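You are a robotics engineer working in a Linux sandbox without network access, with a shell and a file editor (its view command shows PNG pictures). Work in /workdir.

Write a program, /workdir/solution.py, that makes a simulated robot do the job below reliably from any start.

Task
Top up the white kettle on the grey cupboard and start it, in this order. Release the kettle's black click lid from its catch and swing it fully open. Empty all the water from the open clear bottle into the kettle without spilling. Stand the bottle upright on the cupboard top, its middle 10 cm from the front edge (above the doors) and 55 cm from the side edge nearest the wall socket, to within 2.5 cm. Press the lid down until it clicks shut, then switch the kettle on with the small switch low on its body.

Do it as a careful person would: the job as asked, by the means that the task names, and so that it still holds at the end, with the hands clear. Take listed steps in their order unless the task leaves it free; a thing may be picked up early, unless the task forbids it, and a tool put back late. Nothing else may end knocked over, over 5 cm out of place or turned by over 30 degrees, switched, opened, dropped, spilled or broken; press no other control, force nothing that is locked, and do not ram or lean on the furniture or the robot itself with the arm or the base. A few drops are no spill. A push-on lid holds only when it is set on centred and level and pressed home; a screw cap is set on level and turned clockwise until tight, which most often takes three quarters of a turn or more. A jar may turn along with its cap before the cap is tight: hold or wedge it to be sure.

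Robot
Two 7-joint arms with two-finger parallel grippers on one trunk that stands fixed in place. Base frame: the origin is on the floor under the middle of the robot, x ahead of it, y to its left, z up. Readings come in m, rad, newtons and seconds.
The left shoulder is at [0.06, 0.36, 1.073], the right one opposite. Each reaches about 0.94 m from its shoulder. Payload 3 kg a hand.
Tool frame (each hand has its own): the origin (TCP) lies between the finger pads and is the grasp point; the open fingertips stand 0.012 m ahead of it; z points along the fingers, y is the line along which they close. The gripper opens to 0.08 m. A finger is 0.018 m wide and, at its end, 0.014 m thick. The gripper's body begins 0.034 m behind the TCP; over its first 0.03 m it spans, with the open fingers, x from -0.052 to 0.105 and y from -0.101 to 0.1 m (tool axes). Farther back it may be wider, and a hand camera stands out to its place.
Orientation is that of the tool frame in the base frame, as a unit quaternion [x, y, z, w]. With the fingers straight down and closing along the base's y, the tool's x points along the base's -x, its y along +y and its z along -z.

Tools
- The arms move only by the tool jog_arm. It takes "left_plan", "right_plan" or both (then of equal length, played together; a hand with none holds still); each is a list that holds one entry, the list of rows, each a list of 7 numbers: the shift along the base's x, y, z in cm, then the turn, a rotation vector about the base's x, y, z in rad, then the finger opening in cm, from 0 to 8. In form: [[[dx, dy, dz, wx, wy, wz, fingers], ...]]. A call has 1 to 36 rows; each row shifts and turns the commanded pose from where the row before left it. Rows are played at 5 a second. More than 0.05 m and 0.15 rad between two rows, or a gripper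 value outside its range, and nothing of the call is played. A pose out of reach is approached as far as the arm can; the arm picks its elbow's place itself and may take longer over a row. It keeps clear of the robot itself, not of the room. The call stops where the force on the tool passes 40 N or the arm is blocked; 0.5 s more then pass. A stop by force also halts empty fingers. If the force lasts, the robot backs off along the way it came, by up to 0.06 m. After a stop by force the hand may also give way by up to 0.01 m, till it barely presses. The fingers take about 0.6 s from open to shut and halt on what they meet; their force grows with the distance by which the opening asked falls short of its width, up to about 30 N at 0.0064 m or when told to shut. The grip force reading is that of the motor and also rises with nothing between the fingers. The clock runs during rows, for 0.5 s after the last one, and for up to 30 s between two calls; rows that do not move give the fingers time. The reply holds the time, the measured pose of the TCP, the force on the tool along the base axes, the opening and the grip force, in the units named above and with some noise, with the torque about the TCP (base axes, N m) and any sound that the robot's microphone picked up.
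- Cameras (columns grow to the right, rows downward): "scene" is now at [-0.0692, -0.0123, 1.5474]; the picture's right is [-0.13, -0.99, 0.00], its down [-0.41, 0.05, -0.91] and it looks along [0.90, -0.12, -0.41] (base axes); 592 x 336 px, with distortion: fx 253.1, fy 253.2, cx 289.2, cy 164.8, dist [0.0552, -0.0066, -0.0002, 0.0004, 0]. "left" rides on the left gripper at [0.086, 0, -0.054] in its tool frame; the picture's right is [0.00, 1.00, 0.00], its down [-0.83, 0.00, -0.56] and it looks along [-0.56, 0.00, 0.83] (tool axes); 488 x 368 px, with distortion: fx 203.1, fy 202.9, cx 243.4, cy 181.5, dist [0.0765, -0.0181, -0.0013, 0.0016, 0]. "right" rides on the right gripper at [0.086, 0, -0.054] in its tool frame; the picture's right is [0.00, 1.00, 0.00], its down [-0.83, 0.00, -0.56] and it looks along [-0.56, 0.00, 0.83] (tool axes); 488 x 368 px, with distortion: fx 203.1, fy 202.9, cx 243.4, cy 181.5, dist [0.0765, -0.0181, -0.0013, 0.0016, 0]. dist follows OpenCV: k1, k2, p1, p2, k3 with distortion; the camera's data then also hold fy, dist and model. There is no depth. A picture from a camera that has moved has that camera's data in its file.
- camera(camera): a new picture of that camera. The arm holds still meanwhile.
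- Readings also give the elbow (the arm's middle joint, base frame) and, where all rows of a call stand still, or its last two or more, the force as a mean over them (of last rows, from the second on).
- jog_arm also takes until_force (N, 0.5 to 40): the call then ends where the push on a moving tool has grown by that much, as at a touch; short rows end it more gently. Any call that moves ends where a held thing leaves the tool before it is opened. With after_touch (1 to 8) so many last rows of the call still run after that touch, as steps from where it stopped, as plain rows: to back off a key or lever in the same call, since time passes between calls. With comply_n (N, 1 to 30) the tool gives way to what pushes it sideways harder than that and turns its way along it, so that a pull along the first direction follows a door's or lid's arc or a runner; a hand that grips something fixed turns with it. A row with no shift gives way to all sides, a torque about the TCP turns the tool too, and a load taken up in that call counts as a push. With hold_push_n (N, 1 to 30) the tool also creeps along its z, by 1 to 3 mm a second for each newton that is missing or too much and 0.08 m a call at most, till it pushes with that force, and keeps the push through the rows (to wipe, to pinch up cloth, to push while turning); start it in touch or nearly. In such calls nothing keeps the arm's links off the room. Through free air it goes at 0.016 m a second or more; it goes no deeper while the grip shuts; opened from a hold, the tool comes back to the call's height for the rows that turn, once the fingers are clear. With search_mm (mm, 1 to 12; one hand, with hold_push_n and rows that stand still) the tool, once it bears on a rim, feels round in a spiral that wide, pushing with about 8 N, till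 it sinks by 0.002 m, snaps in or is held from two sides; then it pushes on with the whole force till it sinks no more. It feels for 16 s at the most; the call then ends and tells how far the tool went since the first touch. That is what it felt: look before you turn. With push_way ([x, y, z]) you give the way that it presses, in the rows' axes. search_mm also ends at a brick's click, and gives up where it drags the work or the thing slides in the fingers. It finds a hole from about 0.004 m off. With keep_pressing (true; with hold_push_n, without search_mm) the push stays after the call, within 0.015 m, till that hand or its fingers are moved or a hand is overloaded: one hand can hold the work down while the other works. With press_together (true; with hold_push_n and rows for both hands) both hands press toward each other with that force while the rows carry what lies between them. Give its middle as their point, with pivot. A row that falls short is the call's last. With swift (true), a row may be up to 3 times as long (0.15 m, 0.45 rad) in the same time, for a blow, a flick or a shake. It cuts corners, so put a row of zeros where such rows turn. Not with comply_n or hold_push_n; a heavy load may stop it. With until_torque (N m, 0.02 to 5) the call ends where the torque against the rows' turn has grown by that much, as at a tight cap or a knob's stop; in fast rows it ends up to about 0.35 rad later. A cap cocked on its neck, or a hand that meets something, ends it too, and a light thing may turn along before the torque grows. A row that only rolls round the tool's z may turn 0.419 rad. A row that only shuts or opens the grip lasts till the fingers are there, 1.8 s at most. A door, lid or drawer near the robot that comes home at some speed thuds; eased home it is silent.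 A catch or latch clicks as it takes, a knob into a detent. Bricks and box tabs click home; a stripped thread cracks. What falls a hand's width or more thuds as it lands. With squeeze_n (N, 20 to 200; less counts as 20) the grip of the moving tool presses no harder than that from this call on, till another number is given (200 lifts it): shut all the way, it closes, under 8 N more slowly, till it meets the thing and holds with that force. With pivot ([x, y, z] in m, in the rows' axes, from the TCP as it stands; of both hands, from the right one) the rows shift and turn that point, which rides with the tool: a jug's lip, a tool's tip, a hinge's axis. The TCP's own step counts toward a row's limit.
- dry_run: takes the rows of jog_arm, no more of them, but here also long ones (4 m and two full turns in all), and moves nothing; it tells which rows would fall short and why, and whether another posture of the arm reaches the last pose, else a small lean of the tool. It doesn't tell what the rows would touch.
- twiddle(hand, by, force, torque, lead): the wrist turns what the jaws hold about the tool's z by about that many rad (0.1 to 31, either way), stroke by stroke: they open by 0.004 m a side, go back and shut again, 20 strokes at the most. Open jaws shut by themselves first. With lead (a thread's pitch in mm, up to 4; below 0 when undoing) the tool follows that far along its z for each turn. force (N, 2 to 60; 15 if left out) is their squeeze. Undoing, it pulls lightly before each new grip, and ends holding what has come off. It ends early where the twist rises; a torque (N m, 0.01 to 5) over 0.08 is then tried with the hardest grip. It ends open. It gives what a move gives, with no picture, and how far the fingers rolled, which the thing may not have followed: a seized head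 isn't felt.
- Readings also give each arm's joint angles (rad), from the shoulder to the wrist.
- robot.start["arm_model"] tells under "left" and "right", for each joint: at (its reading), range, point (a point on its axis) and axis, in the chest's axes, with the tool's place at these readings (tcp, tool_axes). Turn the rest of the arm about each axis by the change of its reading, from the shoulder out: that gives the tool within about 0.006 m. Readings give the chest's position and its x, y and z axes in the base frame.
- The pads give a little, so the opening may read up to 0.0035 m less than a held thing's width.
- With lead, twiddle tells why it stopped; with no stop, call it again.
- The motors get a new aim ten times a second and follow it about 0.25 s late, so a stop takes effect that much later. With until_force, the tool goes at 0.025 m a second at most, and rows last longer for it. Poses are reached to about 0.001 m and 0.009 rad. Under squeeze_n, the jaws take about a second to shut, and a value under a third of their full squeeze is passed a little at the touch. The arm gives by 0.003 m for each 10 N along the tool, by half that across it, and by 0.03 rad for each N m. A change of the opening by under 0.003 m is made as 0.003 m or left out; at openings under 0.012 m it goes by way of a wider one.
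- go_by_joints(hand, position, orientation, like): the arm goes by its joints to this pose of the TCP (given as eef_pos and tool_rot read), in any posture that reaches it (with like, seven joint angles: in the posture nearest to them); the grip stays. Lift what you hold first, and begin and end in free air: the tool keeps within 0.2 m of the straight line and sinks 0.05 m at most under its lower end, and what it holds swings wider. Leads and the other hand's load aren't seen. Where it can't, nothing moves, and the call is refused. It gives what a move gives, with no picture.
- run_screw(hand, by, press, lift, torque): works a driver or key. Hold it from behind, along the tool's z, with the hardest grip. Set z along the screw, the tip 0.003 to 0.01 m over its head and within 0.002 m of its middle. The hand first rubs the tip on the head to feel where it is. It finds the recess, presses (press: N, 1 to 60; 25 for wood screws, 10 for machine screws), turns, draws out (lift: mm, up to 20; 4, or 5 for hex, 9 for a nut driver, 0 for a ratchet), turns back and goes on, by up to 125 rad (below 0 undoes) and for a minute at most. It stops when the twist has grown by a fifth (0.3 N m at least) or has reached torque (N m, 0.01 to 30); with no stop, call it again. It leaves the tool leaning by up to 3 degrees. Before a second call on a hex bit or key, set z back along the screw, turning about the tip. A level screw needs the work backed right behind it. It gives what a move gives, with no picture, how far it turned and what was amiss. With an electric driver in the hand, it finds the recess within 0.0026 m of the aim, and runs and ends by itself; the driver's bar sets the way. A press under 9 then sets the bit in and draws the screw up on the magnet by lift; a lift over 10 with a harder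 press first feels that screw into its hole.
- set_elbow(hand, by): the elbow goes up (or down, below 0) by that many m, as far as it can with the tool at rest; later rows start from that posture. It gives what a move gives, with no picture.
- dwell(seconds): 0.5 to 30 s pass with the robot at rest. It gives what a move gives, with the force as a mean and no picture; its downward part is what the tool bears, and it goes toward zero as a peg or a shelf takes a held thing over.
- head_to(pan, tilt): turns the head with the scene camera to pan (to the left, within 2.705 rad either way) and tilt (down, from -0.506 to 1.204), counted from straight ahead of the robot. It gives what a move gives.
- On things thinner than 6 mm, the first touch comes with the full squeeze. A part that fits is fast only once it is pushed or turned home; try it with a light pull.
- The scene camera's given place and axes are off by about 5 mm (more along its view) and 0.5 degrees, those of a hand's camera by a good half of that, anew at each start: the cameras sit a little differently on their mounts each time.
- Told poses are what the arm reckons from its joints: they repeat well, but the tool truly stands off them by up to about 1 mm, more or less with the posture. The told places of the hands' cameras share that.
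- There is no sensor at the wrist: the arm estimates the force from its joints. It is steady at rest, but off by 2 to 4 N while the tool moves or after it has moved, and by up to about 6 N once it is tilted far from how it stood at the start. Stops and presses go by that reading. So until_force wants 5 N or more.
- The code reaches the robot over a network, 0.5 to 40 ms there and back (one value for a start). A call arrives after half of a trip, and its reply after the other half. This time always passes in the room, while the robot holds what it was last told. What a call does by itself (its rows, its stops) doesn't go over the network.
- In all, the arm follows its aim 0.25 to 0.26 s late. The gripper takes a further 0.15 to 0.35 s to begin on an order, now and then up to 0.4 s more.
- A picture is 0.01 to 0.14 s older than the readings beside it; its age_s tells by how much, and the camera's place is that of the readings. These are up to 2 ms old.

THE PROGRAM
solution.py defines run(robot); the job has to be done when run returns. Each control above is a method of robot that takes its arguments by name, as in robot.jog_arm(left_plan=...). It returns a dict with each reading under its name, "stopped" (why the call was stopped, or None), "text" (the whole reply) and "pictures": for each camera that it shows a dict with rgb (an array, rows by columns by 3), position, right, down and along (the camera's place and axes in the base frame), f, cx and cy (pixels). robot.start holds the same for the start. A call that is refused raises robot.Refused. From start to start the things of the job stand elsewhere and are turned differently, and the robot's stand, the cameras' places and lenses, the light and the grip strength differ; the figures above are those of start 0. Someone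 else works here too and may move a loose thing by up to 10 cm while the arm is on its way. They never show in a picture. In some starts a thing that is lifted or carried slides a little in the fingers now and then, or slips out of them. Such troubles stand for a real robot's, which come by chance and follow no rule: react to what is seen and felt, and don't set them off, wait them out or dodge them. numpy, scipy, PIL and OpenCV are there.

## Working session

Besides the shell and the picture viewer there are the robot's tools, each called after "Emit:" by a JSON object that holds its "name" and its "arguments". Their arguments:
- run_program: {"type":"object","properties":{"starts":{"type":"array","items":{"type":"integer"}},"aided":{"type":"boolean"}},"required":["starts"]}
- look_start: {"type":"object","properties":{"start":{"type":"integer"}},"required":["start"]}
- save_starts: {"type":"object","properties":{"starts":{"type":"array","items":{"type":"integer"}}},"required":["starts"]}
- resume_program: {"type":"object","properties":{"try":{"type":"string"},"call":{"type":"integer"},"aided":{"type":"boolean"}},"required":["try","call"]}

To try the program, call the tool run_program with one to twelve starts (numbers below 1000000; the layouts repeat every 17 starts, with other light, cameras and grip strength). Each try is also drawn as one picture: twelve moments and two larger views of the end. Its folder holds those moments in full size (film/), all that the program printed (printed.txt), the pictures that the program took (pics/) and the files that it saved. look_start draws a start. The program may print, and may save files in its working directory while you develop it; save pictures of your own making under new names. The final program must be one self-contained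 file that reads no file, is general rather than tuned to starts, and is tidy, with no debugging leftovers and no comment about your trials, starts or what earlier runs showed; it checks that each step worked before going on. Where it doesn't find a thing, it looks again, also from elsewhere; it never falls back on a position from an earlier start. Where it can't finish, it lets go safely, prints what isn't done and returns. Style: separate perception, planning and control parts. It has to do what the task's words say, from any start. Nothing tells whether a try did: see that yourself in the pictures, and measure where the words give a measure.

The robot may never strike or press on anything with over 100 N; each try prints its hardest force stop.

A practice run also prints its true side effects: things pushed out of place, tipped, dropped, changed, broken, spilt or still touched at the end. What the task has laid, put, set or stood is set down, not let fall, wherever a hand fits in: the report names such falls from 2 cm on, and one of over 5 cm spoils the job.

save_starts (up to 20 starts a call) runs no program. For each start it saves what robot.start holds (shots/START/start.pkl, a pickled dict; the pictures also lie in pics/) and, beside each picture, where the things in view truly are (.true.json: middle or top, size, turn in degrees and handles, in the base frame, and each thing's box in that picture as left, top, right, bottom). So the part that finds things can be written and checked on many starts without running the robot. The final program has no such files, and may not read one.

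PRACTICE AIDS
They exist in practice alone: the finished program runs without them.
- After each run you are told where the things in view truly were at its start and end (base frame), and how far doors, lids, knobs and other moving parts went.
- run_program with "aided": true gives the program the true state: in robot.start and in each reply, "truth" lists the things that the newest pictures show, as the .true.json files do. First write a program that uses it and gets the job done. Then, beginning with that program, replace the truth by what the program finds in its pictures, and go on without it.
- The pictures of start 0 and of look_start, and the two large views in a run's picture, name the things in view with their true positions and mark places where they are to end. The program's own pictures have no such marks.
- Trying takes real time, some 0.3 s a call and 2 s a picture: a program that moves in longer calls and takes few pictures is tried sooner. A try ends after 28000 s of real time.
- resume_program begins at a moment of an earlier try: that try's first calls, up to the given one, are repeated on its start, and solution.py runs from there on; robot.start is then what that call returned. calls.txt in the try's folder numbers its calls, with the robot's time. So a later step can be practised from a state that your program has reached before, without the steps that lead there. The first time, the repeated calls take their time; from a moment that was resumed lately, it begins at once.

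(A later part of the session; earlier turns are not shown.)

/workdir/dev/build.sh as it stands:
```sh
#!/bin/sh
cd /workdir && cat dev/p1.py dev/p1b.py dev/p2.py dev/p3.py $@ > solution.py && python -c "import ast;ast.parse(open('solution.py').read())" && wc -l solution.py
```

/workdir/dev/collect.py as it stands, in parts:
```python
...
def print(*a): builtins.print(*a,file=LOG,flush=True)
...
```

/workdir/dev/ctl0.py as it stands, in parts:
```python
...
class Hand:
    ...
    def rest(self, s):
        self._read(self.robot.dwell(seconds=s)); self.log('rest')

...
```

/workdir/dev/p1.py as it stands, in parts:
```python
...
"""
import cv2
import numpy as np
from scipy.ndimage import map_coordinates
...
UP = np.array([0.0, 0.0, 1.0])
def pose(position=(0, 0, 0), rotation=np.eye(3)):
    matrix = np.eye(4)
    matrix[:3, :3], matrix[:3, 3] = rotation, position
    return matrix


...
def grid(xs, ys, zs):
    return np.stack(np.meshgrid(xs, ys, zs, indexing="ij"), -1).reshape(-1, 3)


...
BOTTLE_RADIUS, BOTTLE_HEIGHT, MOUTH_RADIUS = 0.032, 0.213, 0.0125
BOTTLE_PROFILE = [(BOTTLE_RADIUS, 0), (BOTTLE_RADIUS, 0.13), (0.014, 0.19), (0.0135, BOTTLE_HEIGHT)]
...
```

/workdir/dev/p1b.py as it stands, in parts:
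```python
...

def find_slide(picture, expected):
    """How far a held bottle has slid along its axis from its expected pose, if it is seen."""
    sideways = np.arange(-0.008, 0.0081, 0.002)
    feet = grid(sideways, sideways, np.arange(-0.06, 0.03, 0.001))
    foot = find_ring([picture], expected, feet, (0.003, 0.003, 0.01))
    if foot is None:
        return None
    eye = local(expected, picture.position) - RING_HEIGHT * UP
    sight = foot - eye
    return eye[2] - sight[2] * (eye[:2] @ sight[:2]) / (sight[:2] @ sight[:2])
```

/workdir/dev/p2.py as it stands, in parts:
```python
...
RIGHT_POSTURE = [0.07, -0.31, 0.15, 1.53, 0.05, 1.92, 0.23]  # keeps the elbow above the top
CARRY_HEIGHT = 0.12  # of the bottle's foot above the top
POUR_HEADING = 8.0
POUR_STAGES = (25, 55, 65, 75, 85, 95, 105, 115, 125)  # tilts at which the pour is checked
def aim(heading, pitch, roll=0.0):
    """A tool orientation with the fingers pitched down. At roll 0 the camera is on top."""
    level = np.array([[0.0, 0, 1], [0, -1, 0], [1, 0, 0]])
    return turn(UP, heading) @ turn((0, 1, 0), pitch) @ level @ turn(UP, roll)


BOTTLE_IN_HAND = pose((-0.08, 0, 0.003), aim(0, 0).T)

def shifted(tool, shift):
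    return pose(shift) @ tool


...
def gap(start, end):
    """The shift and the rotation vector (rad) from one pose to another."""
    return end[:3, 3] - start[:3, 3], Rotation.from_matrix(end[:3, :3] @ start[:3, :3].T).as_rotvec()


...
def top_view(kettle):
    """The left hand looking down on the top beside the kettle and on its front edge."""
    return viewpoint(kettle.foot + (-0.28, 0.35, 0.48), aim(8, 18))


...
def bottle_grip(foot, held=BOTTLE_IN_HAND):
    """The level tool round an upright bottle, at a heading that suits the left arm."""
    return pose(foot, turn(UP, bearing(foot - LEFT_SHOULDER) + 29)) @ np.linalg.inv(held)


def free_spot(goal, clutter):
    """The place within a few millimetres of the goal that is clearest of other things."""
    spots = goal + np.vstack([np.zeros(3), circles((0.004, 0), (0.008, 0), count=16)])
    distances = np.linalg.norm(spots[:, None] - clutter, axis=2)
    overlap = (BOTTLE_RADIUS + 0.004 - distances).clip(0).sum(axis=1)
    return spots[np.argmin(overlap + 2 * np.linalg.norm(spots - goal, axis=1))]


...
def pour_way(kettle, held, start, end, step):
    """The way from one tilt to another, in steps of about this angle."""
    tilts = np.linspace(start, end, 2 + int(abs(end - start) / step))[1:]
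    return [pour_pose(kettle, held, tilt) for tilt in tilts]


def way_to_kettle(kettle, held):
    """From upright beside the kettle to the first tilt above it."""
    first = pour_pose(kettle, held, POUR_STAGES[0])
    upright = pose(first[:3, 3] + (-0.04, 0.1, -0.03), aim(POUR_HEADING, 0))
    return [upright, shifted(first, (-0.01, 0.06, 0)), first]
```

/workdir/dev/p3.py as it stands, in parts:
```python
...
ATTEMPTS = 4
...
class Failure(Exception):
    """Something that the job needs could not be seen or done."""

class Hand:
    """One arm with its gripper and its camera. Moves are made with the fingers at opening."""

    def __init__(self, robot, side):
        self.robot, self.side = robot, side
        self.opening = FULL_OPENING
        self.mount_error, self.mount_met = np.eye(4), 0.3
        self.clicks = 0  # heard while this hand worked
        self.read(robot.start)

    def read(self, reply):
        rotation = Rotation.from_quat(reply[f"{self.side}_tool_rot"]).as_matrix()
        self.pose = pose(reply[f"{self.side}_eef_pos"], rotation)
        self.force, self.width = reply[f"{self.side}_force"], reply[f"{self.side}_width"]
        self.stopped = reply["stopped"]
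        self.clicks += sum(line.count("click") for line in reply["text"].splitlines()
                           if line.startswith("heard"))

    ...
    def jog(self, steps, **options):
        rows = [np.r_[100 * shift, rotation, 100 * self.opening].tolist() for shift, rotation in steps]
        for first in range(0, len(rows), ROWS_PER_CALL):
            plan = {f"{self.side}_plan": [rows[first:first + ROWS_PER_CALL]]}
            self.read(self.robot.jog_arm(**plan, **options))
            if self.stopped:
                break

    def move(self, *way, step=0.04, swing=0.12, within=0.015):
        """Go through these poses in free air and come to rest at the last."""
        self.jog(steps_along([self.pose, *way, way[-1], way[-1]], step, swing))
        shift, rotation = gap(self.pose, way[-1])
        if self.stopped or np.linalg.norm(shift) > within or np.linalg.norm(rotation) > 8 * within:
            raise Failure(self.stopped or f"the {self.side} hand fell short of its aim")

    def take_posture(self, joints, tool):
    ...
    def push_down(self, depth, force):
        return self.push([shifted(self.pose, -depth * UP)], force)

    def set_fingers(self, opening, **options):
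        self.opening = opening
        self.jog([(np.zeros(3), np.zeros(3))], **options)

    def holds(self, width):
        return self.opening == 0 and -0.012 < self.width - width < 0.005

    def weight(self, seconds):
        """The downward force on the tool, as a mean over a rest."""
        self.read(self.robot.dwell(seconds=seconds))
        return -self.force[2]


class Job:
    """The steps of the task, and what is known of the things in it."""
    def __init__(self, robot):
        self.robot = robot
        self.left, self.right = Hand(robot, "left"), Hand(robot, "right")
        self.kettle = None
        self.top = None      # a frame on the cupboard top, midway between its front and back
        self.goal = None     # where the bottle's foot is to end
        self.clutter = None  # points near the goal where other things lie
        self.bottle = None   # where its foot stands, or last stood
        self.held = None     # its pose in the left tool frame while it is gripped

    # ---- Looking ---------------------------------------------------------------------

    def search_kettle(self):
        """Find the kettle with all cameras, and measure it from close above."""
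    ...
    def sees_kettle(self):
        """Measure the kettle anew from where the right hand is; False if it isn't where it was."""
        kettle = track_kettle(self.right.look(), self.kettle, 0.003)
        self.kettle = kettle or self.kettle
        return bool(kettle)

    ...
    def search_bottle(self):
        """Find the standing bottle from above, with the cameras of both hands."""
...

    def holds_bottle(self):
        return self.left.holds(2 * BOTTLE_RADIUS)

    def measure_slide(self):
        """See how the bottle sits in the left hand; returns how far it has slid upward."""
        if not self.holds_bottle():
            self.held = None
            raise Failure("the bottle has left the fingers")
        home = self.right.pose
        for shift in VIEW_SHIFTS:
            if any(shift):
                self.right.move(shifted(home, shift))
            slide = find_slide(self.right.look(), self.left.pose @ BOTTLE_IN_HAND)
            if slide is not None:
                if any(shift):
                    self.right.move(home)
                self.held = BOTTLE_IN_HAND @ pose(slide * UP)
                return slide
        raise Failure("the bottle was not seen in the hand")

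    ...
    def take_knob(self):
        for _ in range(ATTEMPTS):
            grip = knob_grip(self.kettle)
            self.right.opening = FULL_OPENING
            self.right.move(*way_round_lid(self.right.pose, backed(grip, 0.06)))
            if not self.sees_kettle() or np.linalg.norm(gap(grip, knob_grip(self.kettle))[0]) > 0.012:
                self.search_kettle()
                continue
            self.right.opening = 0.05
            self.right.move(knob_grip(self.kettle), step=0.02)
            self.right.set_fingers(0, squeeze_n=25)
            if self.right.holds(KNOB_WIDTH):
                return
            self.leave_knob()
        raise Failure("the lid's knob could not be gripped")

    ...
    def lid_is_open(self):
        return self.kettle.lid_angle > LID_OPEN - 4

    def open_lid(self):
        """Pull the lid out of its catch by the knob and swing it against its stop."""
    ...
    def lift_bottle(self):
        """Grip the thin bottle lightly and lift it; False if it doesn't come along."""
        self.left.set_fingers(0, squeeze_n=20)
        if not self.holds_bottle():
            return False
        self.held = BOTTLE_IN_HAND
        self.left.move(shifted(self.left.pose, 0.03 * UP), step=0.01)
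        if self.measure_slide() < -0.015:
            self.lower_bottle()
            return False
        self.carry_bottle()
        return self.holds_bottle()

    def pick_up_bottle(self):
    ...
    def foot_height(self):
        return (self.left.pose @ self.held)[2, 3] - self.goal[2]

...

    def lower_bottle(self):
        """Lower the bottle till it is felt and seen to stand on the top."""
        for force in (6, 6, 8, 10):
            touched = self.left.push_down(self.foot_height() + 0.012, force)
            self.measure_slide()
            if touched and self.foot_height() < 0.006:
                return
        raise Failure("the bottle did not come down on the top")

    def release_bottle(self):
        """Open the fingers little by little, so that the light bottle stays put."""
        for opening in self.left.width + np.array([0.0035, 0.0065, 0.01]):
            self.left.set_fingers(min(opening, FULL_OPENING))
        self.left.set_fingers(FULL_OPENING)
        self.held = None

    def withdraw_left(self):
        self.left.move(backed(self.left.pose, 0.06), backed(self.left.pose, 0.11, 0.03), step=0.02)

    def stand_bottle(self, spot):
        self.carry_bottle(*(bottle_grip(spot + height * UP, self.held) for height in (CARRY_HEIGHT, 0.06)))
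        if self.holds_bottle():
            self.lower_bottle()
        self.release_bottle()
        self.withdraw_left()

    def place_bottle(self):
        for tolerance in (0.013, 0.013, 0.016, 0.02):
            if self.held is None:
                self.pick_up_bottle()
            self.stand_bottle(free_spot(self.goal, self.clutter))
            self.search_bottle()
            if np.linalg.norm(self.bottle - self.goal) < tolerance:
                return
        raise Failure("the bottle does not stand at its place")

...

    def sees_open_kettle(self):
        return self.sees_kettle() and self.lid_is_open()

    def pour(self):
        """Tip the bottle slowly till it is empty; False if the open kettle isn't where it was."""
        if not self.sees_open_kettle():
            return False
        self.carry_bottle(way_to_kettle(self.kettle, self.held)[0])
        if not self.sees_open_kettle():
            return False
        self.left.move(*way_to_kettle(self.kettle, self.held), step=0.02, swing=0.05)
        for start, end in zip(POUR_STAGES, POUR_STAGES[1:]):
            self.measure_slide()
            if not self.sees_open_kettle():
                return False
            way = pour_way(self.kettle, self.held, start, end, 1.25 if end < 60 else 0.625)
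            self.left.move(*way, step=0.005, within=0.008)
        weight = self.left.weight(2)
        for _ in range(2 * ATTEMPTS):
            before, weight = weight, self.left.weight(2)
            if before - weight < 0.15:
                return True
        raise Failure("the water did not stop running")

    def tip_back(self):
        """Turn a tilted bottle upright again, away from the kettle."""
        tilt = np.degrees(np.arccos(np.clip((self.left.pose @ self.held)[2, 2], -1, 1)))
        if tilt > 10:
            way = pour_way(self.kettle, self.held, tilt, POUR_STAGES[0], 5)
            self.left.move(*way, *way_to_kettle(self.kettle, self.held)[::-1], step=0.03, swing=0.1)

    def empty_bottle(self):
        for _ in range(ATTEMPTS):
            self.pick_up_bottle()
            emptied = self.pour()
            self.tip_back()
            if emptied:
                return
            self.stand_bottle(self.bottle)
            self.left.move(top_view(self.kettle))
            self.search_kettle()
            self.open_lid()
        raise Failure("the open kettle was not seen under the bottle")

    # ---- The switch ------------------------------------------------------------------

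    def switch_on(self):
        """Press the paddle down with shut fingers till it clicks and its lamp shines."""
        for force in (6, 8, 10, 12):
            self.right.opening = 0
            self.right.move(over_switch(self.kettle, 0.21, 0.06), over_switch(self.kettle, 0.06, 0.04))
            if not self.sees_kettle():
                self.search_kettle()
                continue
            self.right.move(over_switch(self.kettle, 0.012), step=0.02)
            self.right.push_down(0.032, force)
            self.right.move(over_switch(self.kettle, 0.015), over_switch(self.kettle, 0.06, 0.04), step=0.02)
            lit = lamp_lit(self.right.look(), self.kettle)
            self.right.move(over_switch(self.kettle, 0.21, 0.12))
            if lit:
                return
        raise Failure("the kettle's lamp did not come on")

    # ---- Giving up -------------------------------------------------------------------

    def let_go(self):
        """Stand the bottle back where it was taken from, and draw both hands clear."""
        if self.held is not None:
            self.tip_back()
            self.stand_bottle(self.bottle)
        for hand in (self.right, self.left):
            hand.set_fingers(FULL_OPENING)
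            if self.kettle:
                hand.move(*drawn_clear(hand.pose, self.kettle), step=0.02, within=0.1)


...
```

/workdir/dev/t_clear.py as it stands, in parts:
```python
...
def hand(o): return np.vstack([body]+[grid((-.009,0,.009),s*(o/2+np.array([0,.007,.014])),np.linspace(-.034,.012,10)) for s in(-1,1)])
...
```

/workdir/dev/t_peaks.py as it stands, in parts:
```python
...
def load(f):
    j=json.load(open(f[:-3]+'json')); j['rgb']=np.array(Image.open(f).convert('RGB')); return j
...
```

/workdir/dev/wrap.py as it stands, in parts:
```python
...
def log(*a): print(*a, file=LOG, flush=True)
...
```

```bash
cd /workdir; cp dev/p3.py dev/p3_v4.py; cp dev/p2.py dev/p2_v4.py; cp dev/p1b.py dev/p1b_v4.py; python - <<'EOF'
import re
def sub(path, pairs):
    s = open(path).read()
    for a, b in pairs:
        assert s.count(a) == 1, (path, a, s.count(a))
        s = s.replace(a, b)
    open(path, 'w').write(s)

sub('dev/p1.py', [('''import cv2
import numpy''', '''from contextlib import suppress

import cv2
import numpy''')])

sub('dev/p1b.py', [('''def find_slide(picture, expected):
    """How far a held bottle has slid along its axis from its expected pose, if it is seen."""
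    sideways = np.arange(-0.008, 0.0081, 0.002)
    feet = grid(sideways, sideways, np.arange(-0.06, 0.03, 0.001))
''', '''def find_slide(picture, expected, lowest):
    """How far a held bottle has slid up its axis from its expected pose, if it is seen."""
    sideways = np.arange(-0.008, 0.0081, 0.002)
    feet = grid(sideways, sideways, lowest + np.arange(0, 0.1, 0.001))
''')])

sub('dev/p2.py', [('''BOTTLE_IN_HAND = pose((-0.08, 0, 0.003), aim(0, 0).T)''', '''BOTTLE_IN_HAND = pose((-GRIP_HEIGHT, 0, 0.003), aim(0, 0).T)'''),
('''CARRY_HEIGHT = 0.12  # of the bottle's foot above the top
''', '''GRIP_HEIGHT = 0.08   # of the fingers above the bottle's foot
CARRY_HEIGHT = 0.12  # of the bottle's foot above the top
'''),
('''def free_spot(goal, clutter):''', '''def lowest_slide(width):
    """The farthest that the bottle can have slid down through fingers that are this far apart."""
    radii, heights = np.transpose(BOTTLE_PROFILE[:0:-1])
    return GRIP_HEIGHT - np.interp(width / 2, radii, heights) - 0.015


def free_spot(goal, clutter):''')])

sub('dev/p3.py', [('''class Hand:
''', '''class Mishap(Failure):
    """What the fingers hold has slipped or met something, or its goal is not as it was seen."""


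class Hand:
'''),
('''        shift, rotation = gap(self.pose, way[-1])
        if self.stopped or np.linalg.norm(shift) > within or np.linalg.norm(rotation) > 8 * within:
            raise Failure(self.stopped or f"the {self.side} hand fell short of its aim")
''', '''        if self.stopped:
            raise (Mishap if self.opening == 0 else Failure)(self.stopped)
        shift, rotation = gap(self.pose, way[-1])
        if np.linalg.norm(shift) > within or np.linalg.norm(rotation) > 8 * within:
            raise Failure(f"the {self.side} hand fell short of its aim")
'''),
('''    def holds_bottle(self):
        return self.left.holds(2 * BOTTLE_RADIUS)
''', '''    def holds_bottle(self):
        """Whether the left fingers are shut on the bottle, if only on its neck."""
        return self.left.opening == 0 and self.left.width > MOUTH_RADIUS
'''),
('''            self.held = None
            raise Failure("the bottle has left the fingers")
        home = self.right.pose
''', '''            raise Mishap("the bottle has left the fingers")
        home, lowest = self.right.pose, lowest_slide(self.left.width)
'''),
('''self.left.pose @ BOTTLE_IN_HAND)
''', '''self.left.pose @ BOTTLE_IN_HAND, lowest)
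'''),
('''        if not self.holds_bottle():
            return False
        self.held = BOTTLE_IN_HAND
''', '''        if not self.left.holds(2 * BOTTLE_RADIUS):
            return False
        self.held = BOTTLE_IN_HAND
'''),
('''        self.carry_bottle()
        return self.holds_bottle()
''', '''        self.carry_bottle()
        return True
'''),
('''    def lower_bottle(self):
        """Lower the bottle till it is felt and seen to stand on the top."""
        for force in (6, 6, 8, 10):
            touched = self.left.push_down(self.foot_height() + 0.012, force)
            self.measure_slide()
            if touched and self.foot_height() < 0.006:
                return
''', '''    def sees_bottle_down(self):
        self.measure_slide()
        return self.foot_height() < 0.006

    def lower_bottle(self):
        """Lower the bottle till it is felt and seen to stand on the top."""
        for force in (6, 6, 8, 10):
            touched = self.left.push_down(self.foot_height() + 0.012, force)
            if self.sees_bottle_down() and touched:
                return
'''),
('''        self.carry_bottle(*(bottle_grip(spot + height * UP, self.held) for height in (CARRY_HEIGHT, 0.06)))
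        if self.holds_bottle():
            self.lower_bottle()
        self.release_bottle()
        self.withdraw_left()

    def place_bottle(self):
        for tolerance in (0.013, 0.013, 0.016, 0.02):
            if self.held is None:
                self.pick_up_bottle()
            self.stand_bottle(free_spot(self.goal, self.clutter))
            self.search_bottle()
            if np.linalg.norm(self.bottle - self.goal) < tolerance:
                return
''', '''        self.tip_back()
        self.carry_bottle(*(bottle_grip(spot + height * UP, self.held) for height in (CARRY_HEIGHT, 0.06)))
        self.lower_bottle()
        self.release_bottle()
        self.withdraw_left()

    def put_bottle_back(self):
        """Free the left hand. A bottle that it still holds up goes back to where it stood."""
        if self.held is None:
            return
        self.left.rest(1)
        self.tip_back()
        if self.holds_bottle() and not self.sees_bottle_down():
            self.stand_bottle(self.bottle)
        else:
            self.release_bottle()
            self.withdraw_left()

    def place_bottle(self):
        for attempt, tolerance in enumerate((0.013, 0.013, 0.016, 0.02, 0.02)):
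            with suppress(Mishap):
                if attempt:
                    self.put_bottle_back()
                    self.pick_up_bottle()
                self.stand_bottle(free_spot(self.goal, self.clutter))
                self.search_bottle()
                if np.linalg.norm(self.bottle - self.goal) < tolerance:
                    return
'''),
('''    def weight(self, seconds):
        """The downward force on the tool, as a mean over a rest."""
        self.read(self.robot.dwell(seconds=seconds))
''', '''    def rest(self, seconds):
        """Wait; returns the mean downward force on the tool meanwhile."""
        self.read(self.robot.dwell(seconds=seconds))
'''),
('''    def sees_open_kettle(self):
        return self.sees_kettle() and self.lid_is_open()

    def pour(self):
        """Tip the bottle slowly till it is empty; False if the open kettle isn't where it was."""
        if not self.sees_open_kettle():
            return False
        self.carry_bottle(way_to_kettle(self.kettle, self.held)[0])
        if not self.sees_open_kettle():
            return False
        self.left.move(*way_to_kettle(self.kettle, self.held), step=0.02, swing=0.05)
        for start, end in zip(POUR_STAGES, POUR_STAGES[1:]):
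            self.measure_slide()
            if not self.sees_open_kettle():
                return False
            way = pour_way(self.kettle, self.held, start, end, 1.25 if end < 60 else 0.625)
            self.left.move(*way, step=0.005, within=0.008)
        weight = self.left.weight(2)
        for _ in range(2 * ATTEMPTS):
            before, weight = weight, self.left.weight(2)
            if before - weight < 0.15:
                return True
''', '''    def check_kettle_open(self):
        if not (self.sees_kettle() and self.lid_is_open()):
            raise Mishap("the open kettle is not where it was")

    def pour(self):
        """Tip the bottle slowly over the kettle till no more water runs."""
        self.check_kettle_open()
        self.carry_bottle(way_to_kettle(self.kettle, self.held)[0])
        self.check_kettle_open()
        self.left.move(*way_to_kettle(self.kettle, self.held), step=0.02, swing=0.05)
        for start, end in zip(POUR_STAGES, POUR_STAGES[1:]):
            if self.measure_slide() < -0.035:
                raise Mishap("the bottle has slid too far for pouring")
            self.check_kettle_open()
            way = pour_way(self.kettle, self.held, start, end, 1.25 if end < 60 else 0.625)
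            self.left.move(*way, step=0.005, within=0.008)
        weight = self.left.rest(2)
        for _ in range(2 * ATTEMPTS):
            before, weight = weight, self.left.rest(2)
            if before - weight < 0.15:
                return
'''),
('''        for _ in range(ATTEMPTS):
            self.pick_up_bottle()
            emptied = self.pour()
            self.tip_back()
            if emptied:
                return
            self.stand_bottle(self.bottle)
            self.left.move(top_view(self.kettle))
            self.search_kettle()
            self.open_lid()
        raise Failure("the open kettle was not seen under the bottle")
''', '''        for attempt in range(ATTEMPTS):
            with suppress(Mishap):
                if attempt:
                    self.put_bottle_back()
                    self.left.move(top_view(self.kettle))
                    self.search_kettle()
                    self.open_lid()
                self.pick_up_bottle()
                self.pour()
                return
        raise Failure("the bottle could not be held over the open kettle")
'''),
('''        if self.held is not None:
            self.tip_back()
            self.stand_bottle(self.bottle)
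        for hand''', '''        self.put_bottle_back()
        for hand'''),
])
EOF
cat > dev/inject.py <<'EOF'


# ---- dev: staged slips (which one: by the start's noise, so that a batch covers several)
import os
def true_bottle(job):
    r = job.robot.camera(camera='right')
    log('      TRUE', [(t['centre'], t['tilt'], t['foot_top_z']) for t in r.get('truth', []) if 'bottle' in t['name']])
def stage_hang(job, by, lift):
    """stand the bottle, regrip higher up, lift; belief stays stale"""
    L = job.left; held = job.held
    L.move(shifted(L.pose, -(job.foot_height() - 0.02) * UP), step=0.02)
    job.lower_bottle(); job.release_bottle()
    L.move(shifted(L.pose, by * UP), step=0.02)
    L.set_fingers(0, squeeze_n=20)
    if lift: L.move(shifted(L.pose, lift * UP), step=0.02)
    job.held = held
    true_bottle(job)
    raise Mishap('staged')
def stage_drop(job, height, opening):
    L = job.left
    L.move(shifted(L.pose, (height - job.foot_height()) * UP), step=0.02)
    row = lambda o: [0, 0, 0, 0, 0, 0, o]
    L.read(job.robot.jog_arm(left_plan=[[[0, 0, .01, 0, 0, 0, opening], [0, 0, -.01, 0, 0, 0, 0], row(0)]]))
    true_bottle(job)
    raise Mishap('staged')
CASES = [('empty', stage_hang, 0.11, 0.05), ('empty', stage_hang, 0.08, 0.04), ('empty', stage_hang, 0.10, 0),
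         ('full', stage_hang, 0.11, 0.03), ('empty', stage_drop, 0.10, 6.8), ('empty', stage_drop, 0.17, 6.8)]
CASE = None
_init = Job.__init__
def init(self, robot):
    global CASE
    _init(self, robot)
    x = [t for t in robot.start['truth'] if 'bottle' in t['name']]
    CASE = CASES[PICK(robot) % len(CASES)]; log('CASE', CASE); print('CASE', CASE[0], CASE[1].__name__, CASE[2:])
Job.__init__ = init
PICK = lambda robot: int(np.asarray(robot.start['pictures']['scene']['rgb'], np.int64)[::7, ::7].sum())
DONE = []
_carry = Job.carry_bottle
def carry_bottle(self, *way):
    full = not getattr(self, 'poured', False)
    if not DONE and CASE[0] == 'full' and full:
        DONE.append(1); CASE[1](self, *CASE[2:])
    if not DONE and CASE[0] == 'empty' and not full:
        DONE.append(1)
        _carry(self, bottle_grip((self.bottle + self.goal) / 2 + (0, -0.02, 0.12), self.held)); CASE[1](self, *CASE[2:])
    _carry(self, *way)
Job.carry_bottle = carry_bottle
_pour = Job.pour
def pour(self): _pour(self); self.poured = True
Job.pour = pour
_ms = Job.measure_slide
def measure_slide(self):
    s = _ms(self)
    if s < -0.03: log('      believed foot', (self.left.pose @ self.held)[:3, 3]); true_bottle(self)
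    return s
Job.measure_slide = measure_slide
EOF
dev/build.sh dev/wrap.py dev/inject.py; ls shots | head -50 | tr '\n' ' '
```

```text
1205 solution.py
0 1 10 11 12 13 14 15 16 2 3 4 5 6 7 8 9 
```

```bash
cd /workdir; python - <<'EOF'
import json,glob
tab={}
for i in range(17):
    for f in sorted(glob.glob(f'shots/{i}/**/*scene.true.json', recursive=True)):
        t=json.load(open(f))
        t=t if isinstance(t,list) else t.get('things',t)
        k=[x for x in t if x['name']=='kettle']
        print(i,[x.get('centre') for x in k], [x.get('centre') for x in t if 'bottle' in x['name']])
        if k: tab[i]=k[0]['centre'][:2]
s=open('dev/inject.py').read()
import re
s=re.sub(r"PICK = lambda robot: .*", "KETTLES = %r\ndef PICK(robot):\n    k = [t for t in robot.start['truth'] if t['name'] == 'kettle'][0]['centre'][:2]\n    return min(KETTLES, key=lambda i: np.linalg.norm(np.subtract(KETTLES[i], k)))" % tab, s)
open('dev/inject.py','w').write(s)
EOF
dev/build.sh dev/wrap.py dev/inject.py
```

```text
0 [[0.81, -0.183, 0.974]] [[0.7, 0.184, 0.966]]
1 [[0.86, -0.183, 0.974]] [[0.73, 0.073, 0.966]]
2 [[0.86, -0.133, 0.974]] [[0.768, 0.184, 0.966]]
3 [[0.86, -0.133, 0.974]] [[0.785, 0.141, 0.966]]
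4 [[0.81, -0.133, 0.974]] [[0.735, 0.179, 0.966]]
5 [[0.81, -0.083, 0.974]] [[0.715, 0.246, 0.966]]
6 [[0.81, -0.133, 0.974]] [[0.716, 0.229, 0.966]]
7 [[0.81, -0.183, 0.974]] [[0.704, 0.091, 0.966]]
8 [[0.86, -0.133, 0.974]] [[0.77, 0.155, 0.966]]
9 [[0.86, -0.183, 0.974]] [[0.765, 0.141, 0.966]]
10 [[0.81, -0.133, 0.974]] [[0.739, 0.148, 0.966]]
11 [[0.81, -0.133, 0.974]] [[0.719, 0.257, 0.966]]
12 [[0.81, -0.083, 0.974]] [[0.702, 0.198, 0.966]]
13 [[0.86, -0.183, 0.974]] [[0.752, 0.13, 0.966]]
14 [[0.86, -0.133, 0.974]] [[0.755, 0.123, 0.966]]
15 [[0.81, -0.133, 0.974]] [[0.701, 0.113, 0.966]]
16 [[0.76, -0.083, 0.974]] [[0.659, 0.155, 0.966]]
1208 solution.py
```

```bash
cd /workdir; python - <<'EOF'
s=open('dev/inject.py').read()
import re
B={0:[0.7,0.184],1:[0.73,0.073],2:[0.768,0.184],3:[0.785,0.141],4:[0.735,0.179],5:[0.715,0.246],6:[0.716,0.229],7:[0.704,0.091],8:[0.77,0.155],9:[0.765,0.141],10:[0.739,0.148],11:[0.719,0.257],12:[0.702,0.198],13:[0.752,0.13],14:[0.755,0.123],15:[0.701,0.113],16:[0.659,0.155]}
s=re.sub(r"KETTLES = .*", "KETTLES = %r"%B, s).replace("t['name'] == 'kettle'","'bottle' in t['name']")
open('dev/inject.py','w').write(s)
EOF
dev/build.sh dev/wrap.py dev/inject.py
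```

```text
1208 solution.py
```

Emit:
{"name": "run_program", "arguments": {"starts": [0,1,2,3,4,5], "aided": true}}

```text
start 0: the program ran to its end; ended at 148 s after 102 calls; force stops 0; side effects: water is still touched; picture: runs/032_start0/film.png
truly, at the start (base frame, m): kettle lid middle [0.811, -0.155, 1.075], turned to -0.0 degrees (shut 0.0, open 82.0); water bottle middle [0.7, 0.184, 0.966], turned 176.0 degrees; kettle middle [0.81, -0.183, 0.974], turned -90.0 degrees; drinks cupboard top top [0.827, 0.15, 0.86], turned -90.0 degrees; kettle switch middle [0.713, -0.207, 0.898], turned to 0.0 degrees (shut 0.0, open 14.0)
truly, at the end (base frame, m): kettle lid middle [0.811, -0.205, 1.132], turned to 81.8 degrees (shut 0.0, open 82.0); water bottle middle [0.701, 0.171, 1.017], turned 178.0 degrees; kettle middle [0.811, -0.184, 0.974], turned -91.0 degrees; drinks cupboard top top [0.827, 0.15, 0.86], turned -90.0 degrees; kettle switch middle [0.714, -0.206, 0.898], turned to 0.0 degrees (shut 0.0, open 14.0); lid middle [0.77, 0.293, 0.866], turned 90.0 degrees; mug middle [0.91, 0.11, 0.907], turned -110.0 degrees; teaspoon middle [0.69, 0.323, 0.867], turned 110.0 degrees; cup lid middle [0.85, 0.413, 0.979], turned -90.0 degrees; white paper cup middle [0.85, 0.413, 0.918], turned -90.0 degrees; kettle base middle [0.81, -0.152, 0.871], turned -90.0 degrees
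truly, parts that move: kettle lid turns from 0 (shut) to 82 (open) degrees: -0 at the start, -0 to 82 on the way, 81.8 at the end; kettle switch turns from 0 (shut) to 14 (open) degrees: 0 at the start, 0 to 0 on the way, 0 at the end
CASE empty stage_hang (0.11, 0.05)
Stopped: the bottle was not seen in the hand. Not done: stand the bottle at its place; shut the lid; switch the kettle on.
The hands stay where they are: the bottle was not seen in the hand.

start 1: the program ran to its end; ended at 229 s after 142 calls; force stops 0; side effects: none; picture: runs/032_start1/film.png
truly, at the start (base frame, m): kettle lid middle [0.861, -0.155, 1.075], turned to -0.0 degrees (shut 0.0, open 82.0); water bottle middle [0.73, 0.073, 0.966], turned -39.0 degrees; kettle middle [0.86, -0.183, 0.974], turned -90.0 degrees; drinks cupboard top top [0.877, 0.15, 0.86], turned -90.0 degrees; kettle switch middle [0.763, -0.207, 0.898], turned to 0.0 degrees (shut 0.0, open 14.0)
truly, at the end (base frame, m): kettle lid middle [0.861, -0.156, 1.075], turned to -0.0 degrees (shut 0.0, open 82.0); water bottle middle [0.767, 0.199, 0.966], turned -29.0 degrees; kettle middle [0.86, -0.184, 0.974], turned -90.0 degrees; drinks cupboard top top [0.877, 0.15, 0.86], turned -90.0 degrees; kettle switch middle [0.765, -0.207, 0.888], turned to 14.0 degrees (shut 0.0, open 14.0); kettle base middle [0.86, -0.152, 0.871], turned -90.0 degrees; teaspoon middle [0.699, 0.28, 0.867], turned 110.0 degrees; cup lid middle [0.859, 0.37, 0.979], turned -90.0 degrees; lid middle [0.779, 0.25, 0.866], turned 90.0 degrees; kettle cord middle [1.007, -0.241, 0.9]; kettle plug middle [1.072, -0.29, 0.99], turned -90.0 degrees; white paper cup middle [0.859, 0.37, 0.918], turned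 -90.0 degrees
truly, parts that move: kettle lid turns from 0 (shut) to 82 (open) degrees: -0 at the start, -0 to 82 on the way, -0 at the end; kettle switch turns from 0 (shut) to 14 (open) degrees: 0 at the start, 0 to 14 on the way, 14 at the end
CASE empty stage_hang (0.08, 0.04)
Done: the kettle is topped up, shut and switched on, and the bottle stands at its place.

start 2: the program ran to its end; ended at 254 s after 170 calls; force stops 0; side effects: none; picture: runs/032_start2/film.png
truly, at the start (base frame, m): kettle lid middle [0.861, -0.105, 1.075], turned to -0.0 degrees (shut 0.0, open 82.0); water bottle middle [0.768, 0.184, 0.966], turned -136.0 degrees; kettle middle [0.86, -0.133, 0.974], turned -90.0 degrees; drinks cupboard top top [0.877, 0.2, 0.86], turned -90.0 degrees; kettle switch middle [0.763, -0.157, 0.898], turned to 0.0 degrees (shut 0.0, open 14.0)
truly, at the end (base frame, m): kettle lid middle [0.861, -0.106, 1.075], turned to -0.0 degrees (shut 0.0, open 82.0); water bottle middle [0.764, 0.249, 0.966], turned -137.0 degrees; kettle middle [0.86, -0.134, 0.974], turned -90.0 degrees; drinks cupboard top top [0.877, 0.2, 0.86], turned -90.0 degrees; kettle switch middle [0.765, -0.157, 0.888], turned to 14.0 degrees (shut 0.0, open 14.0); kettle base middle [0.86, -0.102, 0.871], turned -90.0 degrees; teaspoon middle [0.703, 0.33, 0.867], turned 110.0 degrees; cup lid middle [0.863, 0.42, 0.979], turned -90.0 degrees; lid middle [0.783, 0.3, 0.866], turned 90.0 degrees; kettle cord middle [1.007, -0.191, 0.9]; kettle plug middle [1.072, -0.24, 0.99], turned -90.0 degrees
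truly, parts that move: kettle lid turns from 0 (shut) to 82 (open) degrees: -0 at the start, -0 to 82 on the way, -0 at the end; kettle switch turns from 0 (shut) to 14 (open) degrees: 0 at the start, 0 to 14 on the way, 14 at the end
CASE empty stage_hang (0.1, 0)
Done: the kettle is topped up, shut and switched on, and the bottle stands at its place.

start 3: the program ran to its end; ended at 247 s after 157 calls; force stops 0; side effects: none; picture: runs/032_start3/film.png
truly, at the start (base frame, m): kettle lid middle [0.861, -0.105, 1.075], turned to -0.0 degrees (shut 0.0, open 82.0); water bottle middle [0.785, 0.141, 0.966], turned 40.0 degrees; kettle middle [0.86, -0.133, 0.974], turned -90.0 degrees; drinks cupboard top top [0.877, 0.2, 0.86], turned -90.0 degrees; kettle switch middle [0.763, -0.157, 0.898], turned to 0.0 degrees (shut 0.0, open 14.0)
truly, at the end (base frame, m): kettle lid middle [0.861, -0.105, 1.075], turned to -0.0 degrees (shut 0.0, open 82.0); water bottle middle [0.764, 0.25, 0.966], turned 39.0 degrees; kettle middle [0.86, -0.133, 0.974], turned -90.0 degrees; drinks cupboard top top [0.877, 0.2, 0.86], turned -90.0 degrees; kettle switch middle [0.764, -0.156, 0.888], turned to 14.0 degrees (shut 0.0, open 14.0); kettle base middle [0.86, -0.102, 0.871], turned -90.0 degrees; kettle cord middle [1.007, -0.191, 0.9]; teaspoon middle [0.74, 0.401, 0.867], turned 110.0 degrees; kettle plug middle [1.072, -0.24, 0.99], turned -90.0 degrees; lid middle [0.82, 0.371, 0.866], turned 90.0 degrees
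truly, parts that move: kettle lid turns from 0 (shut) to 82 (open) degrees: -0 at the start, -0 to 82 on the way, -0 at the end; kettle switch turns from 0 (shut) to 14 (open) degrees: 0 at the start, 0 to 14 on the way, 14 at the end
CASE full stage_hang (0.11, 0.03)
Done: the kettle is topped up, shut and switched on, and the bottle stands at its place.

start 4: the program ran to its end; ended at 201 s after 130 calls; force stops 0; side effects: none; picture: runs/032_start4/film.png
truly, at the start (base frame, m): kettle lid middle [0.811, -0.105, 1.075], turned to -0.0 degrees (shut 0.0, open 82.0); water bottle middle [0.735, 0.179, 0.966], turned 91.0 degrees; kettle middle [0.81, -0.133, 0.974], turned -90.0 degrees; drinks cupboard top top [0.827, 0.2, 0.86], turned -90.0 degrees; kettle switch middle [0.713, -0.157, 0.898], turned to 0.0 degrees (shut 0.0, open 14.0)
truly, at the end (base frame, m): kettle lid middle [0.81, -0.106, 1.075], turned to -0.0 degrees (shut 0.0, open 82.0); water bottle middle [0.711, 0.249, 0.966], turned 96.0 degrees; kettle middle [0.81, -0.134, 0.974], turned -90.0 degrees; drinks cupboard top top [0.827, 0.2, 0.86], turned -90.0 degrees; kettle switch middle [0.715, -0.158, 0.888], turned to 14.0 degrees (shut 0.0, open 14.0); kettle base middle [0.81, -0.102, 0.871], turned -90.0 degrees; cup lid middle [0.801, 0.42, 0.979], turned -90.0 degrees; teaspoon middle [0.641, 0.33, 0.867], turned 110.0 degrees; lid middle [0.721, 0.3, 0.866], turned 90.0 degrees; kettle cord middle [0.957, -0.191, 0.9]; kettle plug middle [1.022, -0.24, 0.99], turned -90.0 degrees; white paper cup middle [0.801, 0.42, 0.918], turned -90.0 degrees
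truly, parts that move: kettle lid turns from 0 (shut) to 82 (open) degrees: -0 at the start, -0 to 82 on the way, -0 at the end; kettle switch turns from 0 (shut) to 14 (open) degrees: 0 at the start, 0 to 14 on the way, 14 at the end
CASE empty stage_drop (0.1, 6.8)
Done: the kettle is topped up, shut and switched on, and the bottle stands at its place.

start 5: the program ran to its end; ended at 206 s after 128 calls; force stops 0; side effects: water was dropped, not set down; picture: runs/032_start5/film.png
truly, at the start (base frame, m): kettle lid middle [0.811, -0.055, 1.075], turned to -0.0 degrees (shut 0.0, open 82.0); water bottle middle [0.715, 0.246, 0.966], turned 132.0 degrees; kettle middle [0.81, -0.083, 0.974], turned -90.0 degrees; drinks cupboard top top [0.827, 0.25, 0.86], turned -90.0 degrees; kettle switch middle [0.713, -0.107, 0.898], turned to 0.0 degrees (shut 0.0, open 14.0)
truly, at the end (base frame, m): kettle lid middle [0.811, -0.055, 1.075], turned to -0.0 degrees (shut 0.0, open 82.0); water bottle middle [0.72, 0.297, 0.967], turned 157.0 degrees; kettle middle [0.81, -0.083, 0.974], turned -90.0 degrees; drinks cupboard top top [0.827, 0.25, 0.86], turned -90.0 degrees; kettle switch middle [0.714, -0.106, 0.888], turned to 14.0 degrees (shut 0.0, open 14.0); kettle base middle [0.81, -0.052, 0.871], turned -90.0 degrees; teaspoon middle [0.671, 0.38, 0.867], turned 110.0 degrees; cup lid middle [0.831, 0.47, 0.979], turned -90.0 degrees; kettle cord middle [0.957, -0.141, 0.9]; lid middle [0.751, 0.35, 0.866], turned 90.0 degrees; kettle plug middle [1.022, -0.19, 0.99], turned -90.0 degrees
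truly, parts that move: kettle lid turns from 0 (shut) to 82 (open) degrees: -0 at the start, -0 to 82 on the way, -0 at the end; kettle switch turns from 0 (shut) to 14 (open) degrees: 0 at the start, 0 to 14 on the way, 14 at the end
CASE empty stage_drop (0.17, 6.8)
Done: the kettle is topped up, shut and switched on, and the bottle stands at its place.
```

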